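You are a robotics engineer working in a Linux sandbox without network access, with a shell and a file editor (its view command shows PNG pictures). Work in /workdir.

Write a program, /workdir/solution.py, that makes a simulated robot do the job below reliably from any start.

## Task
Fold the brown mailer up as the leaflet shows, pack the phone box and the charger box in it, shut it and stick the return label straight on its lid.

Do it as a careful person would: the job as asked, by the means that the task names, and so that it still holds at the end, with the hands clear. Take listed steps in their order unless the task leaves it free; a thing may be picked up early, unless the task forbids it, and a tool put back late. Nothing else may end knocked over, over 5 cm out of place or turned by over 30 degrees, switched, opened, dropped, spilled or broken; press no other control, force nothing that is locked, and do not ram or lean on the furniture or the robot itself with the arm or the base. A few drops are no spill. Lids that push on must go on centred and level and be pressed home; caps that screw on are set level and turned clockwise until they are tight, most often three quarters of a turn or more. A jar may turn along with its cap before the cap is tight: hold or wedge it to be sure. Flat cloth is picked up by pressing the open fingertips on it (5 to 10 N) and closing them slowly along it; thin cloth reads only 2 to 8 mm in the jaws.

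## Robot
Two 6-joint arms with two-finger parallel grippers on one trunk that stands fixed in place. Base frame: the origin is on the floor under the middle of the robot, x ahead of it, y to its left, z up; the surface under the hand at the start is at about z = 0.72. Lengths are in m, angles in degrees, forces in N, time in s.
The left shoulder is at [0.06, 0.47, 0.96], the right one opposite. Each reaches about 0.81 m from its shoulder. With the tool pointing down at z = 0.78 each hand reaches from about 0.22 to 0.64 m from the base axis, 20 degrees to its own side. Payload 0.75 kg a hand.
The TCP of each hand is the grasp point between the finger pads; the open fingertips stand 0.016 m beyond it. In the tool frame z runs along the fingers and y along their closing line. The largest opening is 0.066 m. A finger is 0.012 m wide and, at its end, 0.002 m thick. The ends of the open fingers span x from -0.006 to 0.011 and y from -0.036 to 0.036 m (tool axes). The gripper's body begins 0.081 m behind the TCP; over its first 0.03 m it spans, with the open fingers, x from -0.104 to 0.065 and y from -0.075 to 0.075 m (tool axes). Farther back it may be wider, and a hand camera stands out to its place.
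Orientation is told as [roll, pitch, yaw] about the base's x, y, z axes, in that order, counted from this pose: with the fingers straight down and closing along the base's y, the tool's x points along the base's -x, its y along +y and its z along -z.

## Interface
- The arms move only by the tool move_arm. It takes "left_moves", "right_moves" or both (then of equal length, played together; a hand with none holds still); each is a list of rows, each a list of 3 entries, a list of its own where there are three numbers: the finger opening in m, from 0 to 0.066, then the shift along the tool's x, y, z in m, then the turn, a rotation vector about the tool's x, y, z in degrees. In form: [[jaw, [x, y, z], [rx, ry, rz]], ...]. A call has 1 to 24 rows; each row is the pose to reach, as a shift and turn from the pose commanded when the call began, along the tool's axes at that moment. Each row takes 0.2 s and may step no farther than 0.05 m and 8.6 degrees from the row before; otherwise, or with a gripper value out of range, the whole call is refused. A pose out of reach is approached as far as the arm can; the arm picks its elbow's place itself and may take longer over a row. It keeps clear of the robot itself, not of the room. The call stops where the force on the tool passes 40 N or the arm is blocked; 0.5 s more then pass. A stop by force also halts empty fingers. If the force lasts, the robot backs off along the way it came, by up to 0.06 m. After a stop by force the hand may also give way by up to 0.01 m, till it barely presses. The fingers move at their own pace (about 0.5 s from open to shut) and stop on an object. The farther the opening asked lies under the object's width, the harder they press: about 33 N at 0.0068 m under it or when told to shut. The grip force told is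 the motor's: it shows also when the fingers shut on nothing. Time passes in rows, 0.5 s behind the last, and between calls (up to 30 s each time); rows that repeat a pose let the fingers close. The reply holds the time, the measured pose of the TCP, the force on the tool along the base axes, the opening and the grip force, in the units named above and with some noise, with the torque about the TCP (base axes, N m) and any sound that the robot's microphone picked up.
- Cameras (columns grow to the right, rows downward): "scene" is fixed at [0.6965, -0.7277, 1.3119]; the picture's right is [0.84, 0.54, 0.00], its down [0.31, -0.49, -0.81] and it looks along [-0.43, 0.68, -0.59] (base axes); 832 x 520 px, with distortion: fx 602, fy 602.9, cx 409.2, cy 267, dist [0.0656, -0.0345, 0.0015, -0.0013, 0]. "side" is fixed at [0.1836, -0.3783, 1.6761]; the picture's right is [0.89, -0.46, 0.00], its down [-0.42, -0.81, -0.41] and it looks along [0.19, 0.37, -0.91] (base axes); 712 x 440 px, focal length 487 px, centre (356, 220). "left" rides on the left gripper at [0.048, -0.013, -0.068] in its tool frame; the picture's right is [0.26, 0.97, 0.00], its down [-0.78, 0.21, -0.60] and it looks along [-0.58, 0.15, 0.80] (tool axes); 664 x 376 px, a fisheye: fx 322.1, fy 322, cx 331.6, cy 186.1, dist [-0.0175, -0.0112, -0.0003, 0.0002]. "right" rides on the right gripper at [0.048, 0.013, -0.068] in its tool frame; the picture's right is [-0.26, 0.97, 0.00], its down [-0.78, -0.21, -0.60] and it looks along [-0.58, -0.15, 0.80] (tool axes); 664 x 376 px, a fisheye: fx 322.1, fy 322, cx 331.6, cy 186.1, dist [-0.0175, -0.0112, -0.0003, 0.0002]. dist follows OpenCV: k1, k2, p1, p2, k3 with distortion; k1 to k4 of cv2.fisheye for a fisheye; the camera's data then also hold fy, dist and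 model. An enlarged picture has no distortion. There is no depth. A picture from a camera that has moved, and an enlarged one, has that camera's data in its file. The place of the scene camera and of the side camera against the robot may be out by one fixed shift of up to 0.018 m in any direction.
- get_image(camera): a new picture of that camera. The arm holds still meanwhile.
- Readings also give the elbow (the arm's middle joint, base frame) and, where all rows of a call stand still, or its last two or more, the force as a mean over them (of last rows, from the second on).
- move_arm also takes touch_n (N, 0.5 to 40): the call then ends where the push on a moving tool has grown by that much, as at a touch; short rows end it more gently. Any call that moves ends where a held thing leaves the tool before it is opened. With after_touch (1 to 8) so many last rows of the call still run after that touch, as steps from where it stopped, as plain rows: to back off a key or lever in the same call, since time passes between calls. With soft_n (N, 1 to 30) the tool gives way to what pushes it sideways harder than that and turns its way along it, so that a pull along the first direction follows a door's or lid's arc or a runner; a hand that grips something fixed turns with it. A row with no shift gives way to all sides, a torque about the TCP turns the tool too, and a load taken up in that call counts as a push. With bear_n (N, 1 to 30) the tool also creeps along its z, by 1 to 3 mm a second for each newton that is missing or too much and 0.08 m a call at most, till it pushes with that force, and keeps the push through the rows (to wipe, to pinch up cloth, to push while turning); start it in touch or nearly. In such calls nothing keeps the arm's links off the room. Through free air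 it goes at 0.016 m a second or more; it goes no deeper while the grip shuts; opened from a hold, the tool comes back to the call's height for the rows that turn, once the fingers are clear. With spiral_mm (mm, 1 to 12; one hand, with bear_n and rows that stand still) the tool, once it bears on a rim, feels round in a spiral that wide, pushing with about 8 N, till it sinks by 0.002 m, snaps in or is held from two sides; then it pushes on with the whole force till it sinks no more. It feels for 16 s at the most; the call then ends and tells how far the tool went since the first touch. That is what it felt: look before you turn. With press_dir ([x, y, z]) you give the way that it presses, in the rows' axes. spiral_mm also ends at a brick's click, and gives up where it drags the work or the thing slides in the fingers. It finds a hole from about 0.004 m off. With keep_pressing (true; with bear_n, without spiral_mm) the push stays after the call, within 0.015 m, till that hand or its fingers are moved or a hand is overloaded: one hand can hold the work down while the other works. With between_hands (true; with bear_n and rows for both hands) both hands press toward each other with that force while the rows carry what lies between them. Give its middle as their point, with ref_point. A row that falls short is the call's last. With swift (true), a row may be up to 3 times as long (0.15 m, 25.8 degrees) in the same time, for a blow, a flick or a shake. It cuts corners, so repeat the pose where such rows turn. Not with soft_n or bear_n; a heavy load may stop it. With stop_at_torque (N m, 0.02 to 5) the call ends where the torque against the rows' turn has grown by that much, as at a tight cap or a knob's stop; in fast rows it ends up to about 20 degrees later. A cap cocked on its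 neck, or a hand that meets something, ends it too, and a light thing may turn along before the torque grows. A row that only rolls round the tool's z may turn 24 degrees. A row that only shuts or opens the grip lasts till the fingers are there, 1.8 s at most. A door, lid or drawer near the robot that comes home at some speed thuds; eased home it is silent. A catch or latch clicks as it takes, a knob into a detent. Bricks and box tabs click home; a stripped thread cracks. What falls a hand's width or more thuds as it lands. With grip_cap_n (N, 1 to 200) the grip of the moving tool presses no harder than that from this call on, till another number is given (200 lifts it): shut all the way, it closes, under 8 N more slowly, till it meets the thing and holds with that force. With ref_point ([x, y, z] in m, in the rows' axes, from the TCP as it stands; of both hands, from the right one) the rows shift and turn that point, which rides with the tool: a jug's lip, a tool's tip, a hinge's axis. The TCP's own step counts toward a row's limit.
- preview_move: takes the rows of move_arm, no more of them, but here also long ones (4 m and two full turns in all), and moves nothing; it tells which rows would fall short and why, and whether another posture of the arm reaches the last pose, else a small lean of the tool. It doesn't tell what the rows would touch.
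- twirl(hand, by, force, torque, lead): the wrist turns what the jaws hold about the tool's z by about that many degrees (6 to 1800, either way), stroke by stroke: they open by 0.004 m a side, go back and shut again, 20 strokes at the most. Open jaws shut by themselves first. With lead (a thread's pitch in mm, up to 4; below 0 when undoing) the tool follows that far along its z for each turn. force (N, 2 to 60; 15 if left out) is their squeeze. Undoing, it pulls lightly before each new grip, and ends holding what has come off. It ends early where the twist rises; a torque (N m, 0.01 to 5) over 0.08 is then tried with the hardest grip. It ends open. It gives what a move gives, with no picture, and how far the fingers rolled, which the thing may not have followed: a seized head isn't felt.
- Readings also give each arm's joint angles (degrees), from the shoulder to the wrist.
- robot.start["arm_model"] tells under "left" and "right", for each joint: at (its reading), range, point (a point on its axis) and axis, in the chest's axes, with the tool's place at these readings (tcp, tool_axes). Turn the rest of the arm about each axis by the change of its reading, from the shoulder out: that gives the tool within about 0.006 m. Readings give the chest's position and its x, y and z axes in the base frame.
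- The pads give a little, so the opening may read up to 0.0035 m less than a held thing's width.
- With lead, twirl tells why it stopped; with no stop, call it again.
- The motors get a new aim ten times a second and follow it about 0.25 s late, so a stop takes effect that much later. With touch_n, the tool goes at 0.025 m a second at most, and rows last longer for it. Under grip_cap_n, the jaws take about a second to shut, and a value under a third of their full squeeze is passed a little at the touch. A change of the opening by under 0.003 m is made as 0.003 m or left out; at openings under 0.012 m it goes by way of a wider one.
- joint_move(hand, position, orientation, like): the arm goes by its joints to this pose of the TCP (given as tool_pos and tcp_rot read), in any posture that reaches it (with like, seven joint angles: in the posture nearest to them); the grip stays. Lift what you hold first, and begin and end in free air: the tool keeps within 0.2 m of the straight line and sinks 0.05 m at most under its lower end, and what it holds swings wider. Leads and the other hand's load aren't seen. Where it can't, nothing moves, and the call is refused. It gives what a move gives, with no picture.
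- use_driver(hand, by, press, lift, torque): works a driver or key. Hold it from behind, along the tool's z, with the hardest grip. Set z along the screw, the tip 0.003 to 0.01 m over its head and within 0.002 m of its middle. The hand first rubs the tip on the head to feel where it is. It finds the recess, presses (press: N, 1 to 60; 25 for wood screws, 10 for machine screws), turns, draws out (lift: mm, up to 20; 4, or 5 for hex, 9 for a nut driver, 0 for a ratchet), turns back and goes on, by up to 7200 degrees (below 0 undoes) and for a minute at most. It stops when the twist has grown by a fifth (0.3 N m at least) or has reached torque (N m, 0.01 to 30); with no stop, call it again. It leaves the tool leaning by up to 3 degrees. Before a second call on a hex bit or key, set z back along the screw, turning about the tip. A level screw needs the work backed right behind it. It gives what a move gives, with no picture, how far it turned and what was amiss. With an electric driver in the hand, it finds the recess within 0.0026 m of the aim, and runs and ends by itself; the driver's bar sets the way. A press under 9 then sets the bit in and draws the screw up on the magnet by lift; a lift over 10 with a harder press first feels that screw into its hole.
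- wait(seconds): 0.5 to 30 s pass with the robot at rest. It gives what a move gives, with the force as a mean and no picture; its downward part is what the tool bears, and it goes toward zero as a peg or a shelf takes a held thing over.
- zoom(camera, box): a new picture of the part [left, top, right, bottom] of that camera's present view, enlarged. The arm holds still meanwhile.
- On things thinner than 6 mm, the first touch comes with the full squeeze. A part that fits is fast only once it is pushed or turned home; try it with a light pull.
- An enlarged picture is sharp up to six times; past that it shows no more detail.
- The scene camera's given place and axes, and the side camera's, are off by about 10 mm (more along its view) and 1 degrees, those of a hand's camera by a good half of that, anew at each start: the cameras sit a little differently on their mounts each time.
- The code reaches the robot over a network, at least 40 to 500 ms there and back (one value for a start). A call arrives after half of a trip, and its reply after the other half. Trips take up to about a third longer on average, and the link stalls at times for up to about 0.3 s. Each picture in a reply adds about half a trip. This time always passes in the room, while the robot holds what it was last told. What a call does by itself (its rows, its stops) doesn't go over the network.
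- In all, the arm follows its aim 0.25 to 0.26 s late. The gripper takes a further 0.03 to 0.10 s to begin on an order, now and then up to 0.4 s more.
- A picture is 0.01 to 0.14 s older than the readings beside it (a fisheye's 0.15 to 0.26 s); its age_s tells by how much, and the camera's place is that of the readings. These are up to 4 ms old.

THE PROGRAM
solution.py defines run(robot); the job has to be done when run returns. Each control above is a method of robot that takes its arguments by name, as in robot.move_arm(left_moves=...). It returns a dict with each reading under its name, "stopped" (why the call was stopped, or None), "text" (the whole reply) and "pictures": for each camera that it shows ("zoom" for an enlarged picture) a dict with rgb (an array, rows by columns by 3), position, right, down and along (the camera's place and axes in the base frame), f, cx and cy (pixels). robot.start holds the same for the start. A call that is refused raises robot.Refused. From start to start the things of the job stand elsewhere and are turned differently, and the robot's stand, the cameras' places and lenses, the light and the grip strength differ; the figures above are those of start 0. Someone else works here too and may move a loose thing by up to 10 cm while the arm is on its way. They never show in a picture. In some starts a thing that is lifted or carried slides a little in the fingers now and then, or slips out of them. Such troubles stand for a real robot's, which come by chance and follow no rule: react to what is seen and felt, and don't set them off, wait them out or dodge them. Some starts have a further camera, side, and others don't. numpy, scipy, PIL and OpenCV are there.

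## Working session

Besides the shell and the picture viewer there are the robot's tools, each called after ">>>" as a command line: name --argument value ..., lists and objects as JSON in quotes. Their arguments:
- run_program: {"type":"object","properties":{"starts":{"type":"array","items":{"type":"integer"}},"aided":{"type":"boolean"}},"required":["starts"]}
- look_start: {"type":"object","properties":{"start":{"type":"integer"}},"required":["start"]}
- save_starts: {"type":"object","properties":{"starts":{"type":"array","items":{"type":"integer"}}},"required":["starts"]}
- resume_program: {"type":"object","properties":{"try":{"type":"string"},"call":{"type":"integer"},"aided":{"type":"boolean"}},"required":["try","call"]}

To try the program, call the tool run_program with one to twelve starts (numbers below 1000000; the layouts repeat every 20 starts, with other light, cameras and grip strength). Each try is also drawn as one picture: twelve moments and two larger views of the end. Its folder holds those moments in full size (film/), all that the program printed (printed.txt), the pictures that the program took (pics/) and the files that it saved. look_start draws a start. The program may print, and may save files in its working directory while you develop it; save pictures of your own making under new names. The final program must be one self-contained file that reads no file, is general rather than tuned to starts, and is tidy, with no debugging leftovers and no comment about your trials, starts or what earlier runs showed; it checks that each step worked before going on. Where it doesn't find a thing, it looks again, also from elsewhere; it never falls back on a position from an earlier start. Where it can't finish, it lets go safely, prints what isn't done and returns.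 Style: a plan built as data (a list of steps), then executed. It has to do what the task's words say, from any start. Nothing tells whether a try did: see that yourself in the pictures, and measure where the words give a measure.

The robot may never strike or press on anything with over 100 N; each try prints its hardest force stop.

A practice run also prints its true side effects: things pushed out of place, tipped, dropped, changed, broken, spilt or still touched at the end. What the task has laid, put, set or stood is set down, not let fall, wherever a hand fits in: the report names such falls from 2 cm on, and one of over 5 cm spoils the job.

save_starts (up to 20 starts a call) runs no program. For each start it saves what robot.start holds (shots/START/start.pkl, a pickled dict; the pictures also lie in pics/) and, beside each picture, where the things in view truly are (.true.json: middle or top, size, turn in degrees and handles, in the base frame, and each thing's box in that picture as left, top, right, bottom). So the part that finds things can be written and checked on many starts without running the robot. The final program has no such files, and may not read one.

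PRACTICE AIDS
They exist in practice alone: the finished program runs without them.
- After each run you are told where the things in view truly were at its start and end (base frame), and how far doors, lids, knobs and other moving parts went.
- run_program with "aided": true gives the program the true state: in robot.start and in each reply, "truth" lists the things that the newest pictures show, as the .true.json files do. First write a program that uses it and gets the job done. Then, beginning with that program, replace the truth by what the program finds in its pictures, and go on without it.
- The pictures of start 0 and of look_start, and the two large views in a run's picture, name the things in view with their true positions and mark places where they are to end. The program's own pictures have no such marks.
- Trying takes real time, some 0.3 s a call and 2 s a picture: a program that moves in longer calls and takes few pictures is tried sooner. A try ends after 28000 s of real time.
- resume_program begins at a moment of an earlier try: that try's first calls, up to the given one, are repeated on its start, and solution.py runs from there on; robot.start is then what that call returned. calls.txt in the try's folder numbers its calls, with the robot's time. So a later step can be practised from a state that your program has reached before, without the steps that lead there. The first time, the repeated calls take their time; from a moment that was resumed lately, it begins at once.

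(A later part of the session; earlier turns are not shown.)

```bash
cd /workdir/src; cat a_math.py b_arms.py
```

```text
"""Fold the brown mailer, pack both boxes in it, shut it and stick the return label on.

The job is a list of steps (PLAN). A step is carried out by strokes, which are lists of hand
moves in the mailer's frame, and is checked with the hand cameras before the next one begins.
Lengths are in metres in the base frame and in millimetres in the mailer's frame, where u runs
from the front wall to the lid, v to the left and z up.
"""
import re
from collections import namedtuple
from itertools import product

import cv2
import numpy as np
from scipy.optimize import least_squares

TABLE = 0.72
SIDES = {'left': 1, 'right': -1}
UP = np.array([0., 0., 1.])
DOWN = np.diag([-1., 1., -1.])              # the tool pointing down, closing along y
MIRROR = np.diag([1., -1., 1.])
TIP = np.array([0.0025, 0., 0.016])         # the fingertips in the tool frame
norm, rad, deg = np.linalg.norm, np.radians, np.degrees


class Trouble(Exception):
    """Something went wrong that another attempt may mend."""


# ---------------------------------------------------------------- geometry

def unit(v):
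    return np.asarray(v, float) / norm(v)


def rot(vector):
    return cv2.Rodrigues(np.asarray(vector, float))[0]


def rotvec(R):
    w = np.array([R[2, 1] - R[1, 2], R[0, 2] - R[2, 0], R[1, 0] - R[0, 1]]) / 2
    s, c = norm(w), (np.trace(R) - 1) / 2
    if s < 1e-6 and c < 0:
        return cv2.Rodrigues(np.ascontiguousarray(R))[0].ravel()
    return w * (np.arctan2(s, c) / s if s > 1e-9 else 1)


def rx(a):
    c, s = np.cos(a), np.sin(a)
    return np.array([[1, 0, 0], [0, c, -s], [0, s, c]])


def ry(a):
    c, s = np.cos(a), np.sin(a)
    return np.array([[c, 0, s], [0, 1, 0], [-s, 0, c]])


def rz(a):
    c, s = np.cos(a), np.sin(a)
    return np.array([[c, -s, 0], [s, c, 0], [0, 0, 1]])


def pose(p, R=np.eye(3)):
    T = np.eye(4)
    T[:3, :3], T[:3, 3] = R, p
    return T


def inv(T):
    return pose(-T[:3, :3].T @ T[:3, 3], T[:3, :3].T)


def apply(T, points):
    return np.asarray(points) @ T[:3, :3].T + T[:3, 3]


def twist(x):
    return pose(x[:3], rot(x[3:6]))


def blend(A, B, t):
    turn = rotvec(A[:3, :3].T @ B[:3, :3])
    return pose(A[:3, 3] + t * (B[:3, 3] - A[:3, 3]), A[:3, :3] @ rot(t * turn))


def apart(A, B):
    """Distance and angle (degrees) between two poses."""
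    return norm(A[:3, 3] - B[:3, 3]), deg(norm(rotvec(A[:3, :3].T @ B[:3, :3])))


def planar(x, y, yaw, z=TABLE):
    return pose([x, y, z], rz(yaw))


def xy_yaw(T):
    return np.array([T[0, 3], T[1, 3], np.arctan2(T[1, 0] - T[0, 1], T[0, 0] + T[1, 1])])


def at_tip(p, R, offset=TIP):
    """The tool pose that puts the fingertips at p."""
    return pose(np.asarray(p) - R @ offset, R)


def lean(u=0, v=0, spin=0):
    """A hand leaning toward +v, then toward +u. At spin 0 it closes along v, camera toward -u."""
    return ry(rad(u)) @ rx(-rad(v)) @ rz(rad(spin)) @ DOWN


def tool(wrist, closing):
    """A hand whose wrist lies in one direction and whose fingers close along the other."""
    z = -unit(wrist)
    y = unit(closing - z * (z @ closing))
    return np.c_[np.cross(y, z), y, z]


# ---------------------------------------------------------------- arm kinematics

LIMITS = rad([[-175, 175], [-104, 70], [2, 178], [-175, 175], [-105, 126], [-175, 175]])
UPPER_ARM, FOREARM, WRIST = np.array([0.0596, 0, 0.3]), 0.3, 0.1997
STIFFNESS = np.array([60., 245., 220., 12., 37., 12.])      # N m per radian
FRICTION = rad([0.25, 0.67, 0.45, 0.15, 0.12, 0.3])         # how far each joint trails its aim


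def shoulder(side):
    return np.array([0.06, 0.47 * side, 0.96])


def links(side, q):
    """The tool pose, and a point and the axis of each joint."""
    S, R1 = shoulder(side), rz(-side * q[0])
    R2 = R1 @ ry(q[1])
    R3 = R2 @ ry(q[2])
    R4 = R3 @ rz(-side * q[3])
    R = R4 @ ry(q[4]) @ rz(-side * q[5])
    elbow = S + R2 @ UPPER_ARM
    wrist = elbow + R3[:, 2] * FOREARM
    axes = [-side * UP, R1[:, 1], R1[:, 1], -side * R3[:, 2], R4[:, 1], -side * R[:, 2]]
    points = [S, S, elbow, wrist, wrist, wrist]
    return pose(wrist + R[:, 2] * WRIST, R), np.array(points), np.array(axes)


def fk(side, q):
    return links(side, q)[0]


def jacobian(side, q, offset):
    T, points, axes = links(side, q)
    return np.cross(axes, apply(T, offset) - points).T


def gravity(side, q):
    """The torque of the arm's weight on each joint."""
    T, P, A = links(side, q)
    centres = np.array([(P[1] + P[2]) / 2, (P[2] + P[4]) / 2, apply(T, [0, 0, -0.11])])
    mass = np.array([[1, 1, 1]] * 2 + [[0, 1, 1]] + [[0, 0, 1]] * 3) * [0.8, 0.9, 0.9]
    arm = centres[None] - P[:, None]
    return -9.81 * (mass * (arm[..., 1] * A[:, :1] - arm[..., 0] * A[:, 1:2])).sum(1)


def sag(side, q):
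    return rad([0, 0.14, 0.14, 0, 0.1, 0]) * gravity(side, q)


def postures(side, T):
    """Joint angles for a pose, with the wrist bent the usual way and flipped."""
    d = T[:3, 3] - T[:3, 2] * WRIST - shoulder(side)
    azimuth, upper = np.arctan2(d[1], d[0]), norm(UPPER_ARM)
    crook = np.arctan2(UPPER_ARM[0], UPPER_ARM[2])
    bend = np.arccos(np.clip((d @ d - upper ** 2 - FOREARM ** 2) / (2 * upper * FOREARM), -1, 1))
    lift = (np.arctan2(np.hypot(d[0], d[1]), d[2]) - crook
            - np.arctan2(FOREARM * np.sin(bend), upper + FOREARM * np.cos(bend)))
    M = (rz(azimuth) @ ry(lift + bend + crook)).T @ T[:3, :3]
    return [np.array([-side * azimuth, lift, bend + crook,
                      -side * np.arctan2(s * M[1, 2], s * M[0, 2]),
                      s * np.arccos(np.clip(M[2, 2], -1, 1)),
                      -side * np.arctan2(s * M[2, 1], -s * M[2, 0])]) for s in (1, -1)]


def ik(side, T, near):
    """The joint angles for a pose that lie nearest to the given ones."""
    both = postures(side, T)
    for q in both:
        q[[3, 5]] += 2 * np.pi * np.round((near - q)[[3, 5]] / (2 * np.pi))
    return min(both, key=lambda q: norm(q - near))


def leeway(q):
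    """Degrees left before a joint's limit, the stretched elbow or the straight wrist."""
    gaps = deg(np.minimum(q - LIMITS[:, 0], LIMITS[:, 1] - q)) + [0, 0, 0, 7, 0, 5]
    return min(gaps.min(), deg(q[2]) - 22, deg(abs(q[4])) - 5)


# ---------------------------------------------------------------- cameras

def camera_pose(camera):
    u, _, v = np.linalg.svd(np.array([camera['right'], camera['down'], camera['along']]).T)
    return pose(camera['position'], u @ v)


def project(camera, T, points):
    """Pixels of base-frame points, with the camera at pose T."""
    d, k = (np.asarray(points) - T[:3, 3]) @ T[:3, :3], camera.get('dist')
    if camera.get('model') == 'fisheye':
        r = np.hypot(d[..., 0], d[..., 1]) + 1e-12
        t = np.minimum(np.arctan2(r, d[..., 2]), 1.6)
        gain = t * np.polyval([*k[3::-1], 1], t * t) / r
        x, y = d[..., 0] * gain, d[..., 1] * gain
    else:
        x, y = (d[..., i] / np.maximum(d[..., 2], 1e-4) for i in (0, 1))
        if k is not None:
            r2 = np.minimum(x * x + y * y, 1.5)
            gain = np.polyval([k[4], k[1], k[0], 1], r2)
            x, y = (x * gain + 2 * k[2] * x * y + k[3] * (r2 + 2 * x * x),
                    y * gain + k[2] * (r2 + 2 * y * y) + 2 * k[3] * x * y)
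    return np.stack([x * camera['f'] + camera['cx'], y * camera.get('fy', camera['f']) + camera['cy']], -1)


def sample(image, pixels):
    x, y = (np.float32(pixels[..., i]) for i in (0, 1))
    return cv2.remap(image, x, y, cv2.INTER_LINEAR, borderMode=cv2.BORDER_REPLICATE)


# ---------------------------------------------------------------- driving the arms

Aim = namedtuple('Aim', 'pose jaw push')
Row = namedtuple('Row', 'command aim q')


class Arm:
    """One arm: its readings, its calibration and what it was last told."""

    def __init__(self, name):
        self.name, self.side = name, SIDES[name]
        self.calibration = np.zeros(21)     # camera mount, joint offsets, give under weight, shoulder mount
        self.trailing, self.trim, self.contact = np.zeros(6), np.zeros(6), TIP
        self.read = self.q = self.width = self.grip = self.row = None

    def update(self, reply):
        roll, pitch, yaw = rad(reply[self.name + '_tcp_rot'])
        self.read = pose(reply[self.name + '_tool_pos'], rz(yaw) @ ry(pitch) @ rx(roll) @ DOWN)
        self.q = rad(reply[self.name + '_joint angles'])[[0, 1, 3, 4, 5, 6]]
        self.width, self.grip = reply[self.name + '_gripper_width'], reply[self.name + '_grasp_force']

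    def error(self, q, calibration=None):
        """What takes a pose as read to the true pose."""
        c = self.calibration if calibration is None else calibration
        offsets, mount = c[6:12].copy(), pose(shoulder(self.side))
        offsets[[1, 2, 4]] += c[12:15] * gravity(self.side, q)[[1, 2, 4]]
        return mount @ twist(c[15:]) @ inv(mount) @ fk(self.side, q + offsets) @ inv(fk(self.side, q))

    def pose(self):
        return self.error(self.q) @ self.read

    def stay(self, jaw):
        """Take the present pose as the commanded one."""
        self.row = Row(self.read, Aim(self.pose(), jaw, np.zeros(3)), self.q)

    def solve(self, T, near):
        """Joint angles for a true pose. At a limit of the wrist, the fingertips still get there."""
        q = ik(self.side, T, near)
        for _ in range(2):
            target = inv(self.error(q)) @ T
            q = ik(self.side, target, q)
        allowed = np.clip(q, LIMITS[:, 0] + 0.02, LIMITS[:, 1] - 0.02)
        if np.abs(allowed - q)[3:].max() > rad(15) or q[1] > LIMITS[1, 1] + rad(6) or q[2] < rad(12):
            raise Trouble(f'a pose is out of the {self.name} arm\'s reach')
        if (allowed != q)[3:].any():
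            q[3:] = allowed[3:]
            for _ in range(3):
                miss = apply(target, self.contact) - apply(fk(self.side, q), self.contact)
                q[:3] += np.linalg.solve(jacobian(self.side, q, self.contact)[:, :3], miss)
        return q

    def plan(self, aim, before):
        """The row for an aim, allowing for the joints' sag, friction and give."""
        q = self.solve(aim.pose, before)
        self.trailing = np.clip(self.trailing + (q - before) / rad(0.15), -1, 1)
        give = jacobian(self.side, q, self.contact).T @ aim.push / STIFFNESS
        return Row(fk(self.side, q - sag(self.side, q) + FRICTION * self.trailing + self.trim + give), aim, q)


def between(a, b, t):
    return Aim(blend(a.pose, b.pose, t), a.jaw + t * (b.jaw - a.jaw), a.push + t * (b.push - a.push))


class Driver:
    """Moves the arms through true poses."""

    def __init__(self, robot):
        self.robot, self.sounds = robot, []
        self.arms = {side: Arm(name) for name, side in SIDES.items()}
        self.take(robot.wait(seconds=0.5))
        for arm in self.arms.values():
            arm.stay(arm.width)

    def take(self, reply):
        for arm in self.arms.values():
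            arm.update(reply)
        if reply.get('heard'):
            self.sounds.append(str(reply['heard']))
        return reply

    def move(self, ways, step=30, turn=7, hold=0, **options):
        """Lead each arm through its list of aims, by at most step mm and turn degrees a row."""
        rows = {arm: [arm.row] for arm in ways}
        for aims in zip(*ways.values()):
            legs = [(arm, rows[arm][-1].aim, aim) for arm, aim in zip(ways, aims)]
            count = int(np.ceil(max(max(*np.divide(apart(a.pose, b.pose), (step / 1e3, turn)),
                                        norm(b.push - a.push) / 4, 1) for _, a, b in legs) - 1e-6))
            for arm, a, b in legs:
                for t in np.arange(1, count + 1) / count:
                    rows[arm].append(arm.plan(between(a, b, t), rows[arm][-1].q))
        queue = list(zip(*rows.values()))[1:]
        queue += queue[-1:] * hold
        while queue:
            queue = self.send(list(ways), queue, options)

    def send(self, arms, queue, options):
        """Play one call's worth of rows and return those that are left."""
        i, last = 0, [arm.row for arm in arms]
        while i < min(len(queue), 24):
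            if any(max(np.divide(apart(a.command, b.command), (0.049, 8.4))) > 1 for a, b in zip(last, queue[i])):
                queue.insert(i, [b._replace(command=blend(a.command, b.command, 0.5)) for a, b in zip(last, queue[i])])
            else:
                i, last = i + 1, queue[i]
        moves = {}
        for k, arm in enumerate(arms):
            steps = [(rows[k].aim.jaw, inv(arm.row.command) @ rows[k].command) for rows in queue[:i]]
            moves[arm.name + '_moves'] = [[float(np.clip(jaw, 0, 0.066)), T[:3, 3].tolist(),
                                           deg(rotvec(T[:3, :3])).tolist()] for jaw, T in steps]
        reply = self.take(self.robot.move_arm(**moves, **options))
        stopped = str(reply['stopped'] or '')
        if stopped:
            i = min(i, int(next(iter(re.findall(r'row (\d+)', stopped)), i)))
        for arm, row in zip(arms, queue[i - 1]):
            arm.row = row
            if stopped or f'{arm.name} hand out of reach' in reply['text']:
                arm.stay(row.aim.jaw)
        if stopped and 'held thing' not in stopped:
            raise Trouble(stopped)
        return queue[i - 1 if stopped else i:]

    def settle(self, arms):
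        """Trim the commands until the fingertips are where they are meant to be."""
        for _ in range(3):
            off = [a for a in arms if norm(apply(a.pose(), TIP) - apply(a.row.aim.pose, TIP)) > 0.0012]
            if not off:
                return
            for arm in off:
                miss = arm.row.q - ik(arm.side, arm.read, arm.q)
                large, onward = np.abs(miss) > rad(0.06), np.sign(miss) * arm.trailing > 0.5
                arm.trim = arm.trim + np.clip(miss * np.where(onward, 0.9, 0.4), -0.015, 0.015) * large
                arm.trailing = np.where(large, np.sign(miss), arm.trailing)
            self.move({arm: [arm.row.aim] for arm in off}, hold=1)

    def swing(self, arm, aim, flip=False):
        """Go to an aim by the joints, with the wrist bent the usual way or flipped."""
        arm.trim = np.zeros(6)
        if abs(aim.jaw - arm.row.aim.jaw) > 0.002:
            self.move({arm: [arm.row.aim._replace(jaw=aim.jaw)]})
        row = arm.plan(aim, postures(arm.side, aim.pose)[flip])
        arm.trailing = np.sign(row.q - arm.q)
        M = row.command[:3, :3] @ DOWN
        angles = [np.arctan2(M[2, 1], M[2, 2]), -np.arcsin(M[2, 0]), np.arctan2(M[1, 0], M[0, 0])]
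        try:
            reply = self.take(self.robot.joint_move(
                hand=arm.name, position=row.command[:3, 3].tolist(), orientation=deg(angles).tolist(),
                like=np.insert(deg(row.q), 2, 0).tolist()))
        except self.robot.Refused as refusal:
            raise Trouble(str(refusal)) from refusal
        arm.row = row
        if reply['stopped']:
            arm.stay(aim.jaw)
            raise Trouble(reply['stopped'])

    def wait(self, seconds):
        self.take(self.robot.wait(seconds=seconds))

    def photo(self, arm):
        """A picture of this hand's camera."""
        return View(self.take(self.robot.get_image(camera=arm.name))['pictures'][arm.name], arm)

    # The verbs of a stroke.

    def perform(self, stroke, side, frame):
        for who, verb, ways, options in stroke:
            getattr(self, 'do_' + verb)([self.arms[w * side] for w in who], frame, *ways, **options)

    @staticmethod
    def aim(arm, frame, way):
        arm.contact = way.offset(arm.side)
        push = frame[:3, :3] @ np.multiply(way.push, (1, arm.side, 1))
        return Aim(frame @ way.pose(arm.side), way.grip / 1e3, push)

    def do_go(self, arms, frame, *ways, **options):
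        self.move({arm: [self.aim(arm, frame, way) for way in ways] for arm in arms}, **options)

    def do_turn(self, arms, frame, way, flip):
        for arm in arms:
            self.swing(arm, self.aim(arm, frame, way), flip)

    def do_settle(self, arms, _):
        self.settle(arms)

    def do_relax(self, arms, _):
        for arm in arms:
            arm.trim = np.zeros(6)

    def do_dwell(self, _, __, seconds):
        self.wait(seconds)

    def do_feel(self, arms, _, least, most):
        for arm in arms:
            if not least <= arm.width * 1e3 <= most:
                raise Trouble(f'the {arm.name} hand does not hold what it should')

    def do_pinch(self, arms, frame, first, *ways):
        self.do_go(arms, frame, first.but(grip=first.jaw - 5, push=first.push), hold=3, grip_cap_n=7)
        extra = np.clip(arms[0].width * 1e3 - first.jaw, -5, 5)
        ways = [way.but(jaw=way.jaw + extra, grip=way.jaw + extra - 5, push=way.push) for way in ways]
        self.do_go(arms, frame, *ways, turn=8, hold=1)
        self.do_go(arms, frame, ways[-1].but((0, 0, 2)), hold=1)
```

```bash
cd /workdir/src; cat c_model.py d_vision.py e_calib.py f_strokes.py
```

```text
# ---------------------------------------------------------------- the mailer

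CARD = 2.8
Panel = namedtuple('Panel', 'parent hinge axis outline')


def cut_blank():
    """The panels of the flat blank, each after its parent."""
    def whole(half):
        return half + [(u, -v) for u, v in half[::-1]]

    notch = [(-104.2, 1), (-105.5, 5.5), (-109.2, 9.3), (-114.7, 11.2)]
    tuck = [(225.1, 82.5), (255.5, 82.5), (264.2, 80.9), (271.3, 76), (276.1, 69.1), (277.9, 61)]
    ear = [(59.6, 94.9), (112.9, 94.9), (111, 121.9), (97.1, 146.5), (63.7, 146.5), (59.6, 142.7)]
    wing = [(117.8, 87.2), (218.6, 87.2), (200.7, 136.7), (164.2, 136.7), (153, 130.4),
            (138.5, 120.4), (128.1, 110.5), (122, 102.3), (118.6, 94.6)]
    outer = [(56.5, 98.2), (57.8, 104), (57.8, 157.3)]
    top = [(53.6, 157.3), (53.4, 164.1)]
    inner = [(53.4, 164.1), (50.5, 220.2), (41, 220.2), (38.2, 222.9), (20.7, 222.9), (18.2, 220.2)]
    outer, top, inner = (p + [(-u, v) for u, v in p[::-1]] for p in (outer, top, inner))
    panels = {'base': (None, (0, 0), (0, 0), whole([(-56.5, 98.2), (56.5, 98.2)])),
              'front': ('base', (-56.5, 0), (0, 1), whole(notch + [(-114.7, 94.9), (-56.5, 94.9)])),
              'back': ('base', (56.5, 0), (0, -1), whole([(56.5, 94.9), (115.3, 94.9)])),
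              'lid': ('back', (115.3, 0), (0, -1), whole([(115.3, 87.2), (225.1, 87.2)])),
              'tuck': ('lid', (225.1, 0), (0, -1), whole(tuck))}
    for tag, side in (('L', 1), ('R', -1)):
        for name, parent, hinge, outline in (
                ('front_ear', 'front', 94.9, [(-u, v) for u, v in ear]),
                ('back_ear', 'back', 94.9, ear), ('wing', 'lid', 87.2, wing),
                ('outer', 'base', 98.2, outer), ('top', 'outer' + tag, 157.3, top),
                ('inner', 'top' + tag, 164.1, inner)):
            panels[name + tag] = (parent, (0, side * hinge), (side, 0), np.multiply(outline, (1, side)))
    return {name: Panel(parent, np.r_[hinge, 0.], np.r_[axis, 0.], np.array(outline, float))
            for name, (parent, hinge, axis, outline) in panels.items()}


PANELS = cut_blank()
SLOTS = [np.array([(17.6, 89.2), (41.4, 89.2), (41.4, 93.7), (17.6, 93.7)]) * (a, b)
         for a in (1, -1) for b in (1, -1)]


def fold(angles):
    """For each panel, the pose that takes the flat blank's mid-plane to the mailer's frame."""
    frames = {'base': pose([0, 0, CARD / 2])}
    for name, panel in PANELS.items():
        if panel.parent:
            R = rot(panel.axis * rad(angles.get(name, 0.)))
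            frames[name] = frames[panel.parent] @ pose(panel.hinge - R @ panel.hinge, R)
    return frames


def along(outline, step):
    """Points along a closed outline, and the outward normal at each."""
    points, normals = [], []
    turning = np.sign(cv2.contourArea(np.float32(outline), oriented=True))
    for a, b in zip(outline, np.roll(outline, -1, 0)):
        count = max(1, round(norm(b - a) / step))
        points += [a + (b - a) * (i + 0.5) / count for i in range(count)]
        normals += [turning * unit(b - a)[::-1] * (1, -1)] * count
    return tuple(np.c_[p, np.zeros(len(p))] for p in (points, normals))


# ---------------------------------------------------------------- seeing

class View:
    """A picture, and the joint angles of the arm that took it."""

    def __init__(self, camera, arm=None):
        self.camera, self.arm, self.q = camera, arm, arm and arm.q
        self.as_read = camera_pose(camera)

    def pose(self, calibration=None):
        if self.arm is None:
            return self.as_read
        c = self.arm.calibration if calibration is None else calibration
        return self.arm.error(self.q, c) @ self.as_read @ twist(c[:6])


GRID=0.004; GX=np.arange(0.0,0.8,GRID); GY=np.arange(-0.6,0.6,GRID)
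def overhead(view,z=TABLE,gx=GX,gy=GY):
    c=view.camera; P=np.stack(np.broadcast_arrays(gx[:,None],gy[None,:],z),-1); u=project(c,view.pose(),P); H,W=c['rgb'].shape[:2]
    ok=(u[...,0]>2)&(u[...,0]<W-3)&(u[...,1]>2)&(u[...,1]<H-3)
    return sample(c['rgb'],u).astype(np.float32),ok
def find_blank(views):
    E=0
    for view in views:
        im,ok=overhead(view); v=im.mean(2); ch=(im[...,0]-im[...,2])/(im[...,0]+im[...,2]+20)
        lit=ok&(v>0.55*np.percentile(v[ok],75)); E=E+np.where(ok&(ch>0.13)&(v>40),1.,np.where(lit&(ch<0.1),-1.,0))
    E=np.float32(np.clip(E,-1,1)); E=cv2.copyMakeBorder(E,80,80,80,80,cv2.BORDER_CONSTANT,value=0); best=(-1e9,)
    for a in range(-60,61,3):
        m=np.zeros((161,161),np.uint8)
        for p in PANELS.values(): cv2.fillPoly(m,[np.int32((np.array(p[3])/1e3@rz(rad(a))[:2,:2].T/GRID+80)[:,::-1].round())],1)
        t=np.float32(2.*m-cv2.dilate(m,np.ones((13,13),np.uint8))); sc=cv2.matchTemplate(E,t,cv2.TM_CCORR)/np.abs(t).sum()
        i,j=np.unravel_index(np.argmax(sc),sc.shape)
        if sc[i,j]>best[0]: best=(sc[i,j],GX[i],GY[j],a)
    return planar(best[1],best[2],rad(best[3]))
def flat_edges(step=0.004):
    polys=[np.float32(p[3])/1e3 for p in PANELS.values()]; out=[]; SL=[p/1e3 for p in SLOTS]
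    ins=lambda q:any(cv2.pointPolygonTest(p,(float(q[0]),float(q[1])),False)>=0 for p in polys) and not any(cv2.pointPolygonTest(np.float32(p),(float(q[0]),float(q[1])),False)>0 for p in SL)
    for p in polys+SL:
        for a,b in zip(p,np.roll(p,-1,0)):
            L=np.linalg.norm(b-a); k=int(round(L/step)); t=(b-a)/L
            for i in range(k):
                q=a+(b-a)*(i+.5)/k
                for n in(np.array([t[1],-t[0]]),np.array([-t[1],t[0]])):
                    if ins(q-n*0.001) and not ins(q+n*0.001) and not ins(q+n*0.0035): out.append(np.r_[q,CARD/1e3,n,0])
    return np.array(out)
FLAT=flat_edges()
def fit_flat(c,B,T0,sig=(0.02,0.1),radii=(40,25,15,8,5,3,3)):
    im=c['rgb'].astype(np.float32); br=cv2.GaussianBlur(im[...,0]-im[...,2],(0,0),0.8); gr=cv2.GaussianBlur(im.mean(2),(0,0),1.); H,W=br.shape
    P=apply(B,FLAT[:,:3]); N=FLAT[:,3:]@B[:3,:3].T; x=np.zeros(6)
    for rr in radii:
        T=T0@twist(x); u=project(c,T,P); t=project(c,T,P+np.cross(N,[0,0,1])*1e-3)-u; n=np.c_[t[:,1],-t[:,0]]; n/=np.linalg.norm(n,axis=1)[:,None]
        n*=np.sign(((project(c,T,P+N*1e-3)-u)*n).sum(1))[:,None]
        s=np.arange(-rr-1,rr+1.01,0.5); pr=sample(br,u[:,None]+s[None,:,None]*n[:,None]); g=pr[:,:-2]-pr[:,2:]
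        k=np.clip(np.argmax(g*(1-0.3*np.abs(s[1:-1])/rr),1),1,g.shape[1]-2); i=np.arange(len(k))
        d=s[1:-1][k]+0.25*np.clip((g[i,k+1]-g[i,k-1])/np.maximum(2*g[i,k]-g[i,k+1]-g[i,k-1],1e-3),-1,1); e=u+d[:,None]*n
        gi=sample(gr,e[:,None]-3*n[:,None])[:,0]; go=sample(gr,e[:,None]+np.array([2,3,4,6.])[None,:,None]*n[:,None]).max(1)
        ok=(g[i,k]>5)&(go>0.55*gi)&(e[:,0]>4)&(e[:,0]<W-5)&(e[:,1]>4)&(e[:,1]<H-5)&(sample(br,e[:,None]-3*n[:,None])[:,0]>20)
        if ok.sum()<10: return None,0,0
        f=lambda x:np.r_[((project(c,T0@twist(x),P[ok])-e[ok])*n[ok]).sum(1),x[:3]/sig[0],x[3:]/sig[1]]
        x=least_squares(f,x,loss='cauchy',f_scale=max(0.5,rr/5),max_nfev=10,x_scale=[.01]*3+[.05]*3).x
    r=f(x)[:-6]; return T0@twist(x),int((abs(r)<1).sum()),float(np.median(abs(r)))
# ---------------------------------------------------------------- calibration on the flat blank

EXPECTED_ERROR = np.r_[[0.006] * 3, [0.012] * 6, 0.02, 0.02, 0.04, [0.002] * 3, [0.0015] * 3, [0.002] * 3]
# Fingertips, the azimuth that the hand points toward, its tilt and its roll.
SURVEY = (((0.34, 0.25, 0.89), -90, 0, 0), ((0.29, 0.05, 0.90), 0, 0, 0), ((0.33, 0.10, 0.85), -20, -12, -40),
          ((0.40, 0.13, 0.85), -70, 15, -70), ((0.33, 0.17, 0.85), -90, 0, 0), ((0.33, 0.08, 0.82), -90, 25, 25),
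          ((0.32, 0.06, 0.83), -50, 30, 150), ((0.30, 0.06, 0.82), -30, 25, 20))


def survey_poses(side, y):
    for (x, out, z), azimuth, tilt, roll in SURVEY:
        R = rz(rad(azimuth * side)) @ ry(-rad(tilt)) @ DOWN @ rz(rad(roll * side))
        yield at_tip([x, out * side + y * (0.5 if y * side < 0 else 1), z], R)


def calibrate(arms, sightings, box):
    """Fit both arms' errors and the blank's pose to (view, camera pose on the blank) pairs.

    Returns the blank's pose and the miss (m) that is left for each view.
    """
    def unpack(x):
        return pose(box[:3, 3] + x[:3], rz(x[3]) @ box[:3, :3]), {1: x[4:25], -1: x[25:]}

    def misses(x):
        at, calibration = unpack(x)
        errors = [inv(at @ seen) @ view.pose(calibration[view.arm.side]) for view, seen in sightings]
        return np.array([np.r_[apply(E, UP / 10) - UP / 10, 0.15 * rotvec(E[:3, :3])] for E in errors])

    scale = np.r_[[0.003] * 4, EXPECTED_ERROR, EXPECTED_ERROR]
    x = least_squares(lambda x: np.r_[misses(x).ravel() / 0.0004, x[2] / 0.003, x[4:] / scale[4:]],
                      np.r_[np.zeros(4), arms[1].calibration, arms[-1].calibration],
                      loss='soft_l1', f_scale=2.5, x_scale=scale, max_nfev=15).x
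    at, calibration = unpack(x)
    for side, arm in arms.items():
        arm.calibration = calibration[side]
    return at, np.abs(misses(x)).max(1)


# ---------------------------------------------------------------- strokes

class Way:
    """A waypoint of the left hand in the mailer's frame; the right hand takes its mirror image.

    The tip of one finger (1 or -1; 0 for the middle between them) lies at p when the fingers
    are jaw apart. grip is the opening asked for, push the force that the tip is to exert.
    """

    def __init__(self, p, R, jaw=0, finger=0, grip=None, push=(0, 0, 0)):
        self.p, self.R, self.jaw, self.finger = np.array(p, float), R, jaw, finger
        self.grip, self.push = jaw if grip is None else grip, push

    def but(self, shift=(0, 0, 0), back=0, jaw=None, **changes):
        way = Way(self.p + shift - back * self.R[:, 2], self.R, self.jaw, self.finger, self.grip)
        if jaw is not None:
            way.jaw = way.grip = jaw
        vars(way).update(changes)
        return way

    def offset(self, side):
        return TIP + [0, side * self.finger * (self.jaw / 2 + 1) / 1e3, 0]

    def pose(self, side):
        M = MIRROR if side < 0 else np.eye(3)
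        return at_tip(M @ self.p / 1e3, M @ self.R @ M, self.offset(side))


Move = namedtuple('Move', 'who verb ways options')
OWN, OTHER, BOTH = (1,), (-1,), (1, -1)
LOOKOUT = Way((0, 250, 170), lean(0, 0, 270), 66)
HOLD_FLAT = Way((35, 25, 2.8), lean(0, 25) @ rz(-np.pi / 2), 50)
HOLD_BASE = Way((-12, 25, 3.2), lean(-4, 22, 200))
HOLD_WALL = Way((-15, 95.5, 61.5), lean(0, 36))
TOWS_FLAT = [Way((u, 65, 3), lean(0, 16)) for u in (90, 25, 150)]
TOWS_BASE = [Way((u, 38, 3), lean(a, 22, spin)) for u, a, spin in ((-15, -2, 200), (-10, -2, 215), (5, 2, 225))]
TOWS_WALL = [Way((-15, 95.5, 61.5), lean(0, 20, 270))]
TOWS_LID = [Way((-15, 70, 61), lean(0, 16))]


def move(verb, *ways, who=OWN, **options):
    return [Move(who, verb, ways, options)]


def perch(way):
    """Where a hand turns to a waypoint's orientation, clear of everything."""
    return Way((-15, 195, 145), way.R, way.grip)


def reach(*ways, who=OWN, flip=False):
    return (move('turn', perch(ways[0]), who=who, flip=flip)
            + move('go', *ways, who=who, step=25, hold=1) + move('settle', who=who))


def leave(*ways, who=OWN):
    return move('go', *ways, perch(ways[-1]), who=who, step=30) + move('relax', who=who)


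def press(way, force, who=OWN):
    return (reach(way.but((0, 10, 95)), way.but((0, 0, 7)), who=who)
            + move('go', way, way.but(push=(0, 0, -force)), who=who, step=4, hold=1))


def release(way, who=OWN):
    return move('go', way, way.but((0, 0, 12)), who=who, step=10) + leave(way.but((0, 10, 95)), who=who)


def on_panel(name, point, **angles):
    """A point of the flat blank, and its panel's axes, with the mailer folded to these angles."""
    frame = fold(angles)[name]
    return apply(frame, point), frame[:3, :3]


def pinch_stroke(u, edge, top=30, spin=0):
    """One fingertip bears on the card while the other takes a flap by its edge and raises it."""
    finger = 1 if spin else -1
    ways = [Way((u, edge - 62, CARD), lean(0, -a, spin), 61 - 5 * (a / 50) ** 2, finger, push=(0, 0, -9))
            for a in (-2.4, 0, 3, 7, 12, 18, 24, 30, 36) if a <= top]
    end = ways[-1].but(jaw=66)
    return (press(ways[0].but(jaw=66), 9) + move('pinch', *ways)
            + move('go', end.but((0, 0, 12)), step=5, grip_cap_n=200) + leave(end.but((0, 15, 90))))


# The wall's angle, its ear's bend, and how far the hand is turned toward the wall's top.
WALL_KEYS = {'front': ((45, 36, 26), (70, 20, 42), (90, 0, 47), (105, -7, 47), (120, -13, 47),
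                       (135, -18, 47), (152, -26, 47), (164, -33, 47)),
             'back': ((45, 26, 24), (70, 12, 30), (90, 0, 30), (105, -5, 30), (120, -12, 30),
                      (135, -19, 30), (152, -28, 30), (164, -36, 30))}


def ear_grip(wall, angle, bend, turn):
    sign = 1 if wall == 'back' else -1
    wrist = np.array([sign * np.sin(rad(turn)), np.cos(rad(turn)), 0])
    p, R = on_panel(wall + '_earL', np.array([sign * 86, 120, -2.4]) - 6 * wrist,
                    **{wall: angle, wall + '_earL': bend})
    return Way(p, R @ tool(wrist, -UP), 3, 1, grip=0)


def take_flat_wall(wall, turn):
    """Slide a finger under a wall's raised ear, grip the ear and start the wall upward."""
    grip = ear_grip(wall, 0, 46, turn)
    out = unit(-grip.R[:, 2] * [1, 1, 0])
    under = [Way(grip.p * [1, 1, 0] + out * d + UP * z, grip.R, 66, 1) for d, z in ((43, 4.5), (35, 2.5), (5, 4))]
    rising = ear_grip(wall, 20, 44 if wall == 'front' else 39, turn + (WALL_KEYS[wall][0][2] - turn) / 3)
    return (reach(under[0].but((0, 0, 60)), under[0], flip=wall == 'back') + move('go', *under[1:], step=8)
            + move('go', grip.but(grip=3), step=5) + move('go', grip, hold=3) + move('feel', least=0.5, most=6),
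            move('go', rising, *[ear_grip(wall, *key) for key in WALL_KEYS[wall][:2]], step=8, turn=5))


def take_standing_wall(wall, angle, bend):
    """Grip the ear of a wall that is part of the way up."""
    grip = ear_grip(wall, angle, bend, WALL_KEYS[wall][1][2])
    open_ = grip.but(jaw=36, finger=0)
    return (reach(open_.but(back=50), open_, flip=wall == 'back') + move('go', grip, hold=4)
            + move('feel', least=0.5, most=6), [])


def wall_stroke(wall, take, rise, further=False):
    """Take a wall by its ear, bend it well past upright and let the crease set."""
    over = [ear_grip(wall, *key) for key in WALL_KEYS[wall][2:None if further else -1]]
    free = over[0].but(jaw=30, finger=0)
    let_go = release(HOLD_FLAT, OTHER)
    return (press(HOLD_FLAT, 12, OTHER) + take + (let_go if wall == 'back' else []) + rise
            + move('go', *over, step=8, turn=5, hold=2) + move('dwell', seconds=18)
            + move('go', *over[-2::-1], step=8, turn=6) + move('go', free, hold=2) + leave(free.but(back=50))
            + (let_go if wall == 'front' else []))


# The sweeping fingertip (u, v, z) and the opening, on the way in and on the way out.
EAR_KEYS = {'back': (((60, 131, 26, 8), (41, 127, 29, 22), (28, 116, 33, 38), (22, 100, 37, 47), (23, 86, 33, 47),
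                      (30, 74, 26, 35), (40, 66, 22, 24), (47, 65, 21, 16)),
                     ((43, 65, 21, 16), (37, 66, 22, 21), (27, 74, 24, 29), (21, 84, 26, 32), (21, 94, 28, 46))),
            'front': (((62, 131, 22, 8), (41, 127, 26, 22), (28, 116, 31, 38), (22, 100, 36, 48), (23, 86, 33, 48),
                       (30, 74, 26, 33), (41, 67, 22, 18), (48, 65, 22, 11)),
                      ((41, 65, 22, 11), (34, 67, 22, 18), (26, 74, 24, 26), (21, 84, 26, 31), (21, 94, 28, 46)))}


def ear_stroke(wall, start=80):
    """One finger sweeps an ear round and squeezes it to its wall; the other backs the wall."""
    sign = 1 if wall == 'back' else -1

    def way(u, v, z, jaw, slant=0.):
        wrist = (slant - 0.24, 0.8, 0.55) if wall == 'back' else (slant, 0.7, 0.7)
        return Way((sign * u, v, z), tool(wrist, np.array([1., 0, 0])), jaw, -sign)

    inward, outward = EAR_KEYS[wall]
    first = way(start, 134, 28, 4, 0.12)
    return (reach(first.but(back=50), first, flip=True)
            + move('go', way(*inward[0], 0.07), *[way(*key) for key in inward[1:]], step=10, hold=2)
            + move('go', *[way(*key) for key in outward], step=12) + leave(way(*outward[-1]).but(back=70)))


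def held(stroke, hold, force):
    return press(hold, force, OTHER) + stroke + release(hold, OTHER)


def side_stroke(spin=180):
    """Lift a side from underneath, then roll its inner wall over and down to the slots."""
    u, low, R = -28, -1 if spin else 1, lean(8, 45, spin)
    under = [Way((u, v, z), R, 50, low) for v, z in ((232, 4.5), (226, 2.5), (206, 4))]
    lift = [Way((u, 98 + r * np.cos(rad(a)), r * np.sin(rad(a))), R, 50, low)
            for a, r in ((15, 105), (35, 103), (55, 102), (75, 100), (95, 97), (112, 92), (122, 88))]
    roll = [Way((u, v, z), lean(9, slope, spin), jaw, -low, push=(0, 0, -force)) for v, z, slope, jaw, force in (
        (172, 74, 42, 54, 0), (146, 70, 42, 54, 0), (114, 80, 42, 54, 0), (84, 79, 38, 54, 2), (75, 65, 30, 50, 5),
        (70, 56, 22, 44, 7), (68, 45, 15, 38, 7), (69, 34, 10, 32, 7), (74, 24, 5, 26, 2), (81, 26, 3, 18, -3),
        (89, 28, 2, 9, -5))]
    free = roll[-1].but((0, 6, 0), finger=0, jaw=36)
    return (reach(under[0].but((0, 0, 60)), under[0], flip=True) + move('go', *under[1:], step=8)
            + move('go', *lift, step=15, hold=1) + move('go', *lift[-2:2:-1], step=20)
            + move('go', lift[3].but(back=50), roll[0].but(back=10), roll[0], hold=1)
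            + move('go', *roll[1:3], step=10) + move('go', *roll[3:-3], step=6)
            + sum((move('go', way, step=4, hold=3) for way in roll[-3:]), [])
            + move('go', roll[-1].but(grip=0), hold=4) + move('go', free, hold=2)
            + leave(free.but((0, 0, 60)), free.but((0, 30, 90), R=R)))


def seat_stroke(force=25):
    """Press on a rolled wall so that its tabs click home."""
    way = Way((-24, 89.5, 62), lean(-6, 3, 270))
    return press(way, force) + move('dwell', seconds=1) + release(way)


def pick_stroke(R):
    """Grip a box that lies on the table, in a frame under its middle."""
    way = Way((0, 0, 4 + 33 * abs(R[2, 1])), R, 66)
    return (move('go', way.but((0, 0, 30)), step=20, hold=1) + move('settle') + move('go', way, step=8, hold=1)
            + move('settle') + move('go', way.but(grip=0), hold=4))


def put_stroke(way):
    """Set the box in the hand down inside the mailer."""
    beside, above = (way.but(p=np.array(p, float)) for p in ((-30, 215, 110), (-20, 0, 110)))
    opening = way.jaw + 6
    free = way.but(jaw=opening)
    holding = move('feel', least=way.jaw - 6, most=way.jaw + 4)
    return (move('turn', beside, flip=False) + holding + move('go', above, way.but(back=65), step=15, hold=1)
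            + move('settle') + holding + move('go', way.but(back=6), step=8, hold=1) + move('settle')
            + move('go', way, step=3, hold=1) + move('go', free, hold=3) + move('go', free.but(back=60), step=10)
            + move('go', above.but(jaw=opening), beside.but(jaw=opening), step=30) + move('relax'))


# For each box: where it is put, gripped across its width or, turned by a quarter, across its length.
PUTS = {'phone': [Way((8, 0, 10), lean(-12, 0, 270), 58, grip=0)],
        'charger': [Way((-3, 0, 25), lean(-5, 0, 270), 40, grip=0), Way((2, 0, 26), lean(-9, 0, 270), 56, grip=0)]}


def wing_grip(lid, wing, jaw=3, grip=0):
    p, R = on_panel('wingL', (195.3, 115.2, 0), back=88, lid=lid, wingL=wing)
    return Way(p, R @ tool((np.cos(rad(8)), np.sin(rad(8)), 0), -UP), jaw, grip=grip)


def on_lid(lid, R, r=88, v=45):
    return Way(on_panel('lid', (115.3 + r, v, -2.5), back=91, lid=lid)[0], R)


def wing_stroke():
    """Fold both wings in, and lower the lid until the side walls hold them."""
    open_, off, R = wing_grip(0, 0, 50, 50), wing_grip(45, 93, 16, 16), lean(8, 28, 270)

    def let_go(who):
        return (move('go', off, who=who, hold=2) + move('go', off.but(back=25), who=who, step=10)
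                + move('go', off.but((0, 25, 50), back=25), who=who, step=20) + move('relax', who=who))

    return (move('turn', open_.but((0, 25, 0), back=90), who=BOTH, flip=False)
            + move('go', open_.but(back=30), open_, who=BOTH, step=15, hold=1) + move('settle', who=BOTH)
            + move('go', wing_grip(0, 0), who=BOTH, hold=5) + move('feel', who=BOTH, least=0.5, most=6)
            + move('go', *[wing_grip(0, a) for a in range(16, 97, 16)], who=BOTH, step=8, turn=6, hold=1)
            + move('go', *[wing_grip(a, 96) for a in range(9, 46, 9)], who=BOTH, step=8, turn=4, hold=2)
            + let_go(OWN) + move('go', on_lid(45, R).but((5, 70, 60)), on_lid(45, R).but((15, 0, 15)), step=20, hold=1)
            + move('go', on_lid(45, R), step=6, hold=1) + let_go(OTHER)
            + move('go', off.but((0, 110, 60), back=25), who=OTHER)
            + move('go', *[on_lid(a, R) for a in (55, 65, 75, 88)], step=6, hold=2)
            + move('go', on_lid(75, R), on_lid(62, R), step=8) + leave(on_lid(62, R).but((0, 10, 60))))


def tuck_grip(lid, tuck, jaw=3, grip=0):
    p, R = on_panel('tuck', (253.1, 72, 0), back=91, lid=lid, tuck=tuck)
    return Way(p, R @ tool((0, 1, 0), UP), jaw, grip=grip)


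def crease_stroke(lid=65, tuck=0, dwell=8):
    """Take the tuck flap from the side and bend it past square."""
    open_, free = tuck_grip(lid, tuck, 44, 44), tuck_grip(44, 62, 14, 14)
    keys = [key for key in ((54, 22), (44, 45), (37, 68), (34, 90), (34, 110)) if key[1] > tuck + 10]
    return (reach(open_.but((0, 0, 25), back=70), open_.but(back=30), open_, flip=True)
            + move('go', tuck_grip(lid, tuck), hold=5) + move('feel', least=0.5, most=6)
            + move('go', *[tuck_grip(*key) for key in keys], step=6, turn=5, hold=1) + move('dwell', seconds=dwell)
            + move('go', tuck_grip(40, 80), tuck_grip(44, 62), step=6, turn=5) + move('go', free, hold=3)
            + move('go', free.but(back=25), step=8) + leave(free.but((0, 0, 25), back=70)))


def corner_grip(lid, tuck, jaw, push, s, v=-42):
    """One fingertip on the tuck flap, s from its crease, and the other on the lid."""
    p = on_panel('tuck', (225.1 + s, v, -2.5), back=91, lid=lid, tuck=tuck)[0]
    hinge = on_lid(lid, DOWN, 0, v).p
    d = unit(on_lid(lid, DOWN, 50, v).p - hinge)
    foot = (p - hinge) @ d
    q = hinge + d * (foot - np.sqrt(jaw ** 2 - norm(p - hinge) ** 2 + foot ** 2))
    return Way(p, lean(-deg(np.arctan2(q[2] - p[2], q[0] - p[0])), 24, 270), jaw, -1, push=(push, 0, 0))


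def tuck_stroke():
    """Squeeze the tuck flap under the lid and steer its edge in behind the front wall."""
    ways = [corner_grip(*key) for key in (
        (46, 58, 66, 0, 40), (50, 76, 66, .5, 42), (52, 92, 62, 1, 42), (53, 108, 56, 1.5, 40),
        (53, 122, 50, 2, 38), (59, 119, 48, 1.5, 33), (65, 114, 48, 1, 28), (70, 108, 50, 1, 24))]
    free = ways[-1].but((-8, 0, 3), jaw=66)
    return (reach(ways[0].but((0, 60, 50)), ways[0].but((0, 0, 15)))
            + move('go', *ways[:5], step=5, turn=4, hold=2) + move('settle')
            + move('go', *ways[5:], step=4, turn=3, hold=2) + move('relax')
            + move('go', free, step=5, hold=1) + leave(free.but((0, 0, 55)), free.but((0, 80, 65))))


def shut_stroke(force=15):
    """Press the lid down."""
    ways = [on_lid(a, lean(0, 14, 270), v=0) for a in (66, 70, 80, 89)]
    return (reach(ways[0].but((0, 20, 55)), ways[0].but((0, 0, 15))) + move('go', *ways[1:], step=5, hold=1)
            + move('go', ways[-1].but(push=(0, 0, -force)), hold=3) + release(ways[-1]))


def label_grip(p, turn, slope, jaw):
    """The label's near end, at p, between fingers that lie one above the other.

    The hand is turned from the label's axis by turn, and then holds it nearer to that side.
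    """
    R = ry(rad(slope)) @ rx(rad(max(0, turn - 60) / 3)) @ tool((-np.cos(rad(turn)), np.sin(rad(turn)), 0), -UP)
    return Way(np.add(p, (0, turn / 4.5, 0)), R, jaw)


def aside(way, distance):
    """A waypoint drawn back, on the level, from the label."""
    return way.but(-distance * unit(way.R[:, 2] * [1, 1, 0]))


def peel_stroke(turn, slope, flip):
    """Take the label by the end that overhangs the feeder, in a frame under the label's middle."""
    way = label_grip((-31, 0, 74), turn, slope, 28)
    before = aside(way, 26).but((0, 0, 4))
    return (move('turn', before.but((0, 0, 80)), flip=flip) + move('go', before, step=15, hold=1) + move('settle')
            + move('go', way, step=8, hold=1) + move('settle') + move('go', way.but(jaw=0), hold=5)
            + move('go', way.but((0, 0, 25), jaw=0), step=5) + move('go', way.but((0, 0, 95), jaw=0), step=15))


def stick_stroke(turn, flip, v=22):
    """Lay the label on the lid, far end first; the other hand pins it while the fingers slide out."""
    ways = [label_grip((u, v, 61 + max(z, turn / 4.5)), turn, slope, 0) for u, z, slope in (
        (-15, 75, 38), (-15, 50, 38), (-19, 40, 37), (-24, 28, 35), (-28, 16, 33), (-30, 10, 32))]
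    pin, free = Way((22, -v, 61), lean(12, 25, 270)), ways[-1].but(jaw=10)
    return (move('turn', ways[0].but((0, 0, 25)), flip=flip) + move('go', *ways[:2], step=12, hold=1) + move('settle')
            + move('go', *ways[2:], step=4, hold=1) + press(pin, 9, OTHER) + move('go', free, hold=4)
            + move('go', aside(free, 24), step=3, hold=1) + move('go', aside(free, 28).but((0, 0, 70)), step=15)
            + release(pin, OTHER))


def smooth_stroke(v=22):
    """Dab the label down all over with both fingertips."""
    dabs = [Way((0, v + across, 61), lean(0, 15, 270), jaw) for jaw, across in ((18, 15), (18, -15), (58, -15), (58, 15))]
    stroke = reach(dabs[0].but((0, 0, 60)), dabs[0].but((0, 0, 8)))
    for dab in dabs:
        stroke += move('go', dab.but((0, 0, 8)), dab, dab.but(push=(0, 0, -10)), step=6, hold=2)
        stroke += move('go', dab, dab.but((0, 0, 10)), step=8)
    return stroke + leave(dabs[-1].but((0, 0, 70)))
```

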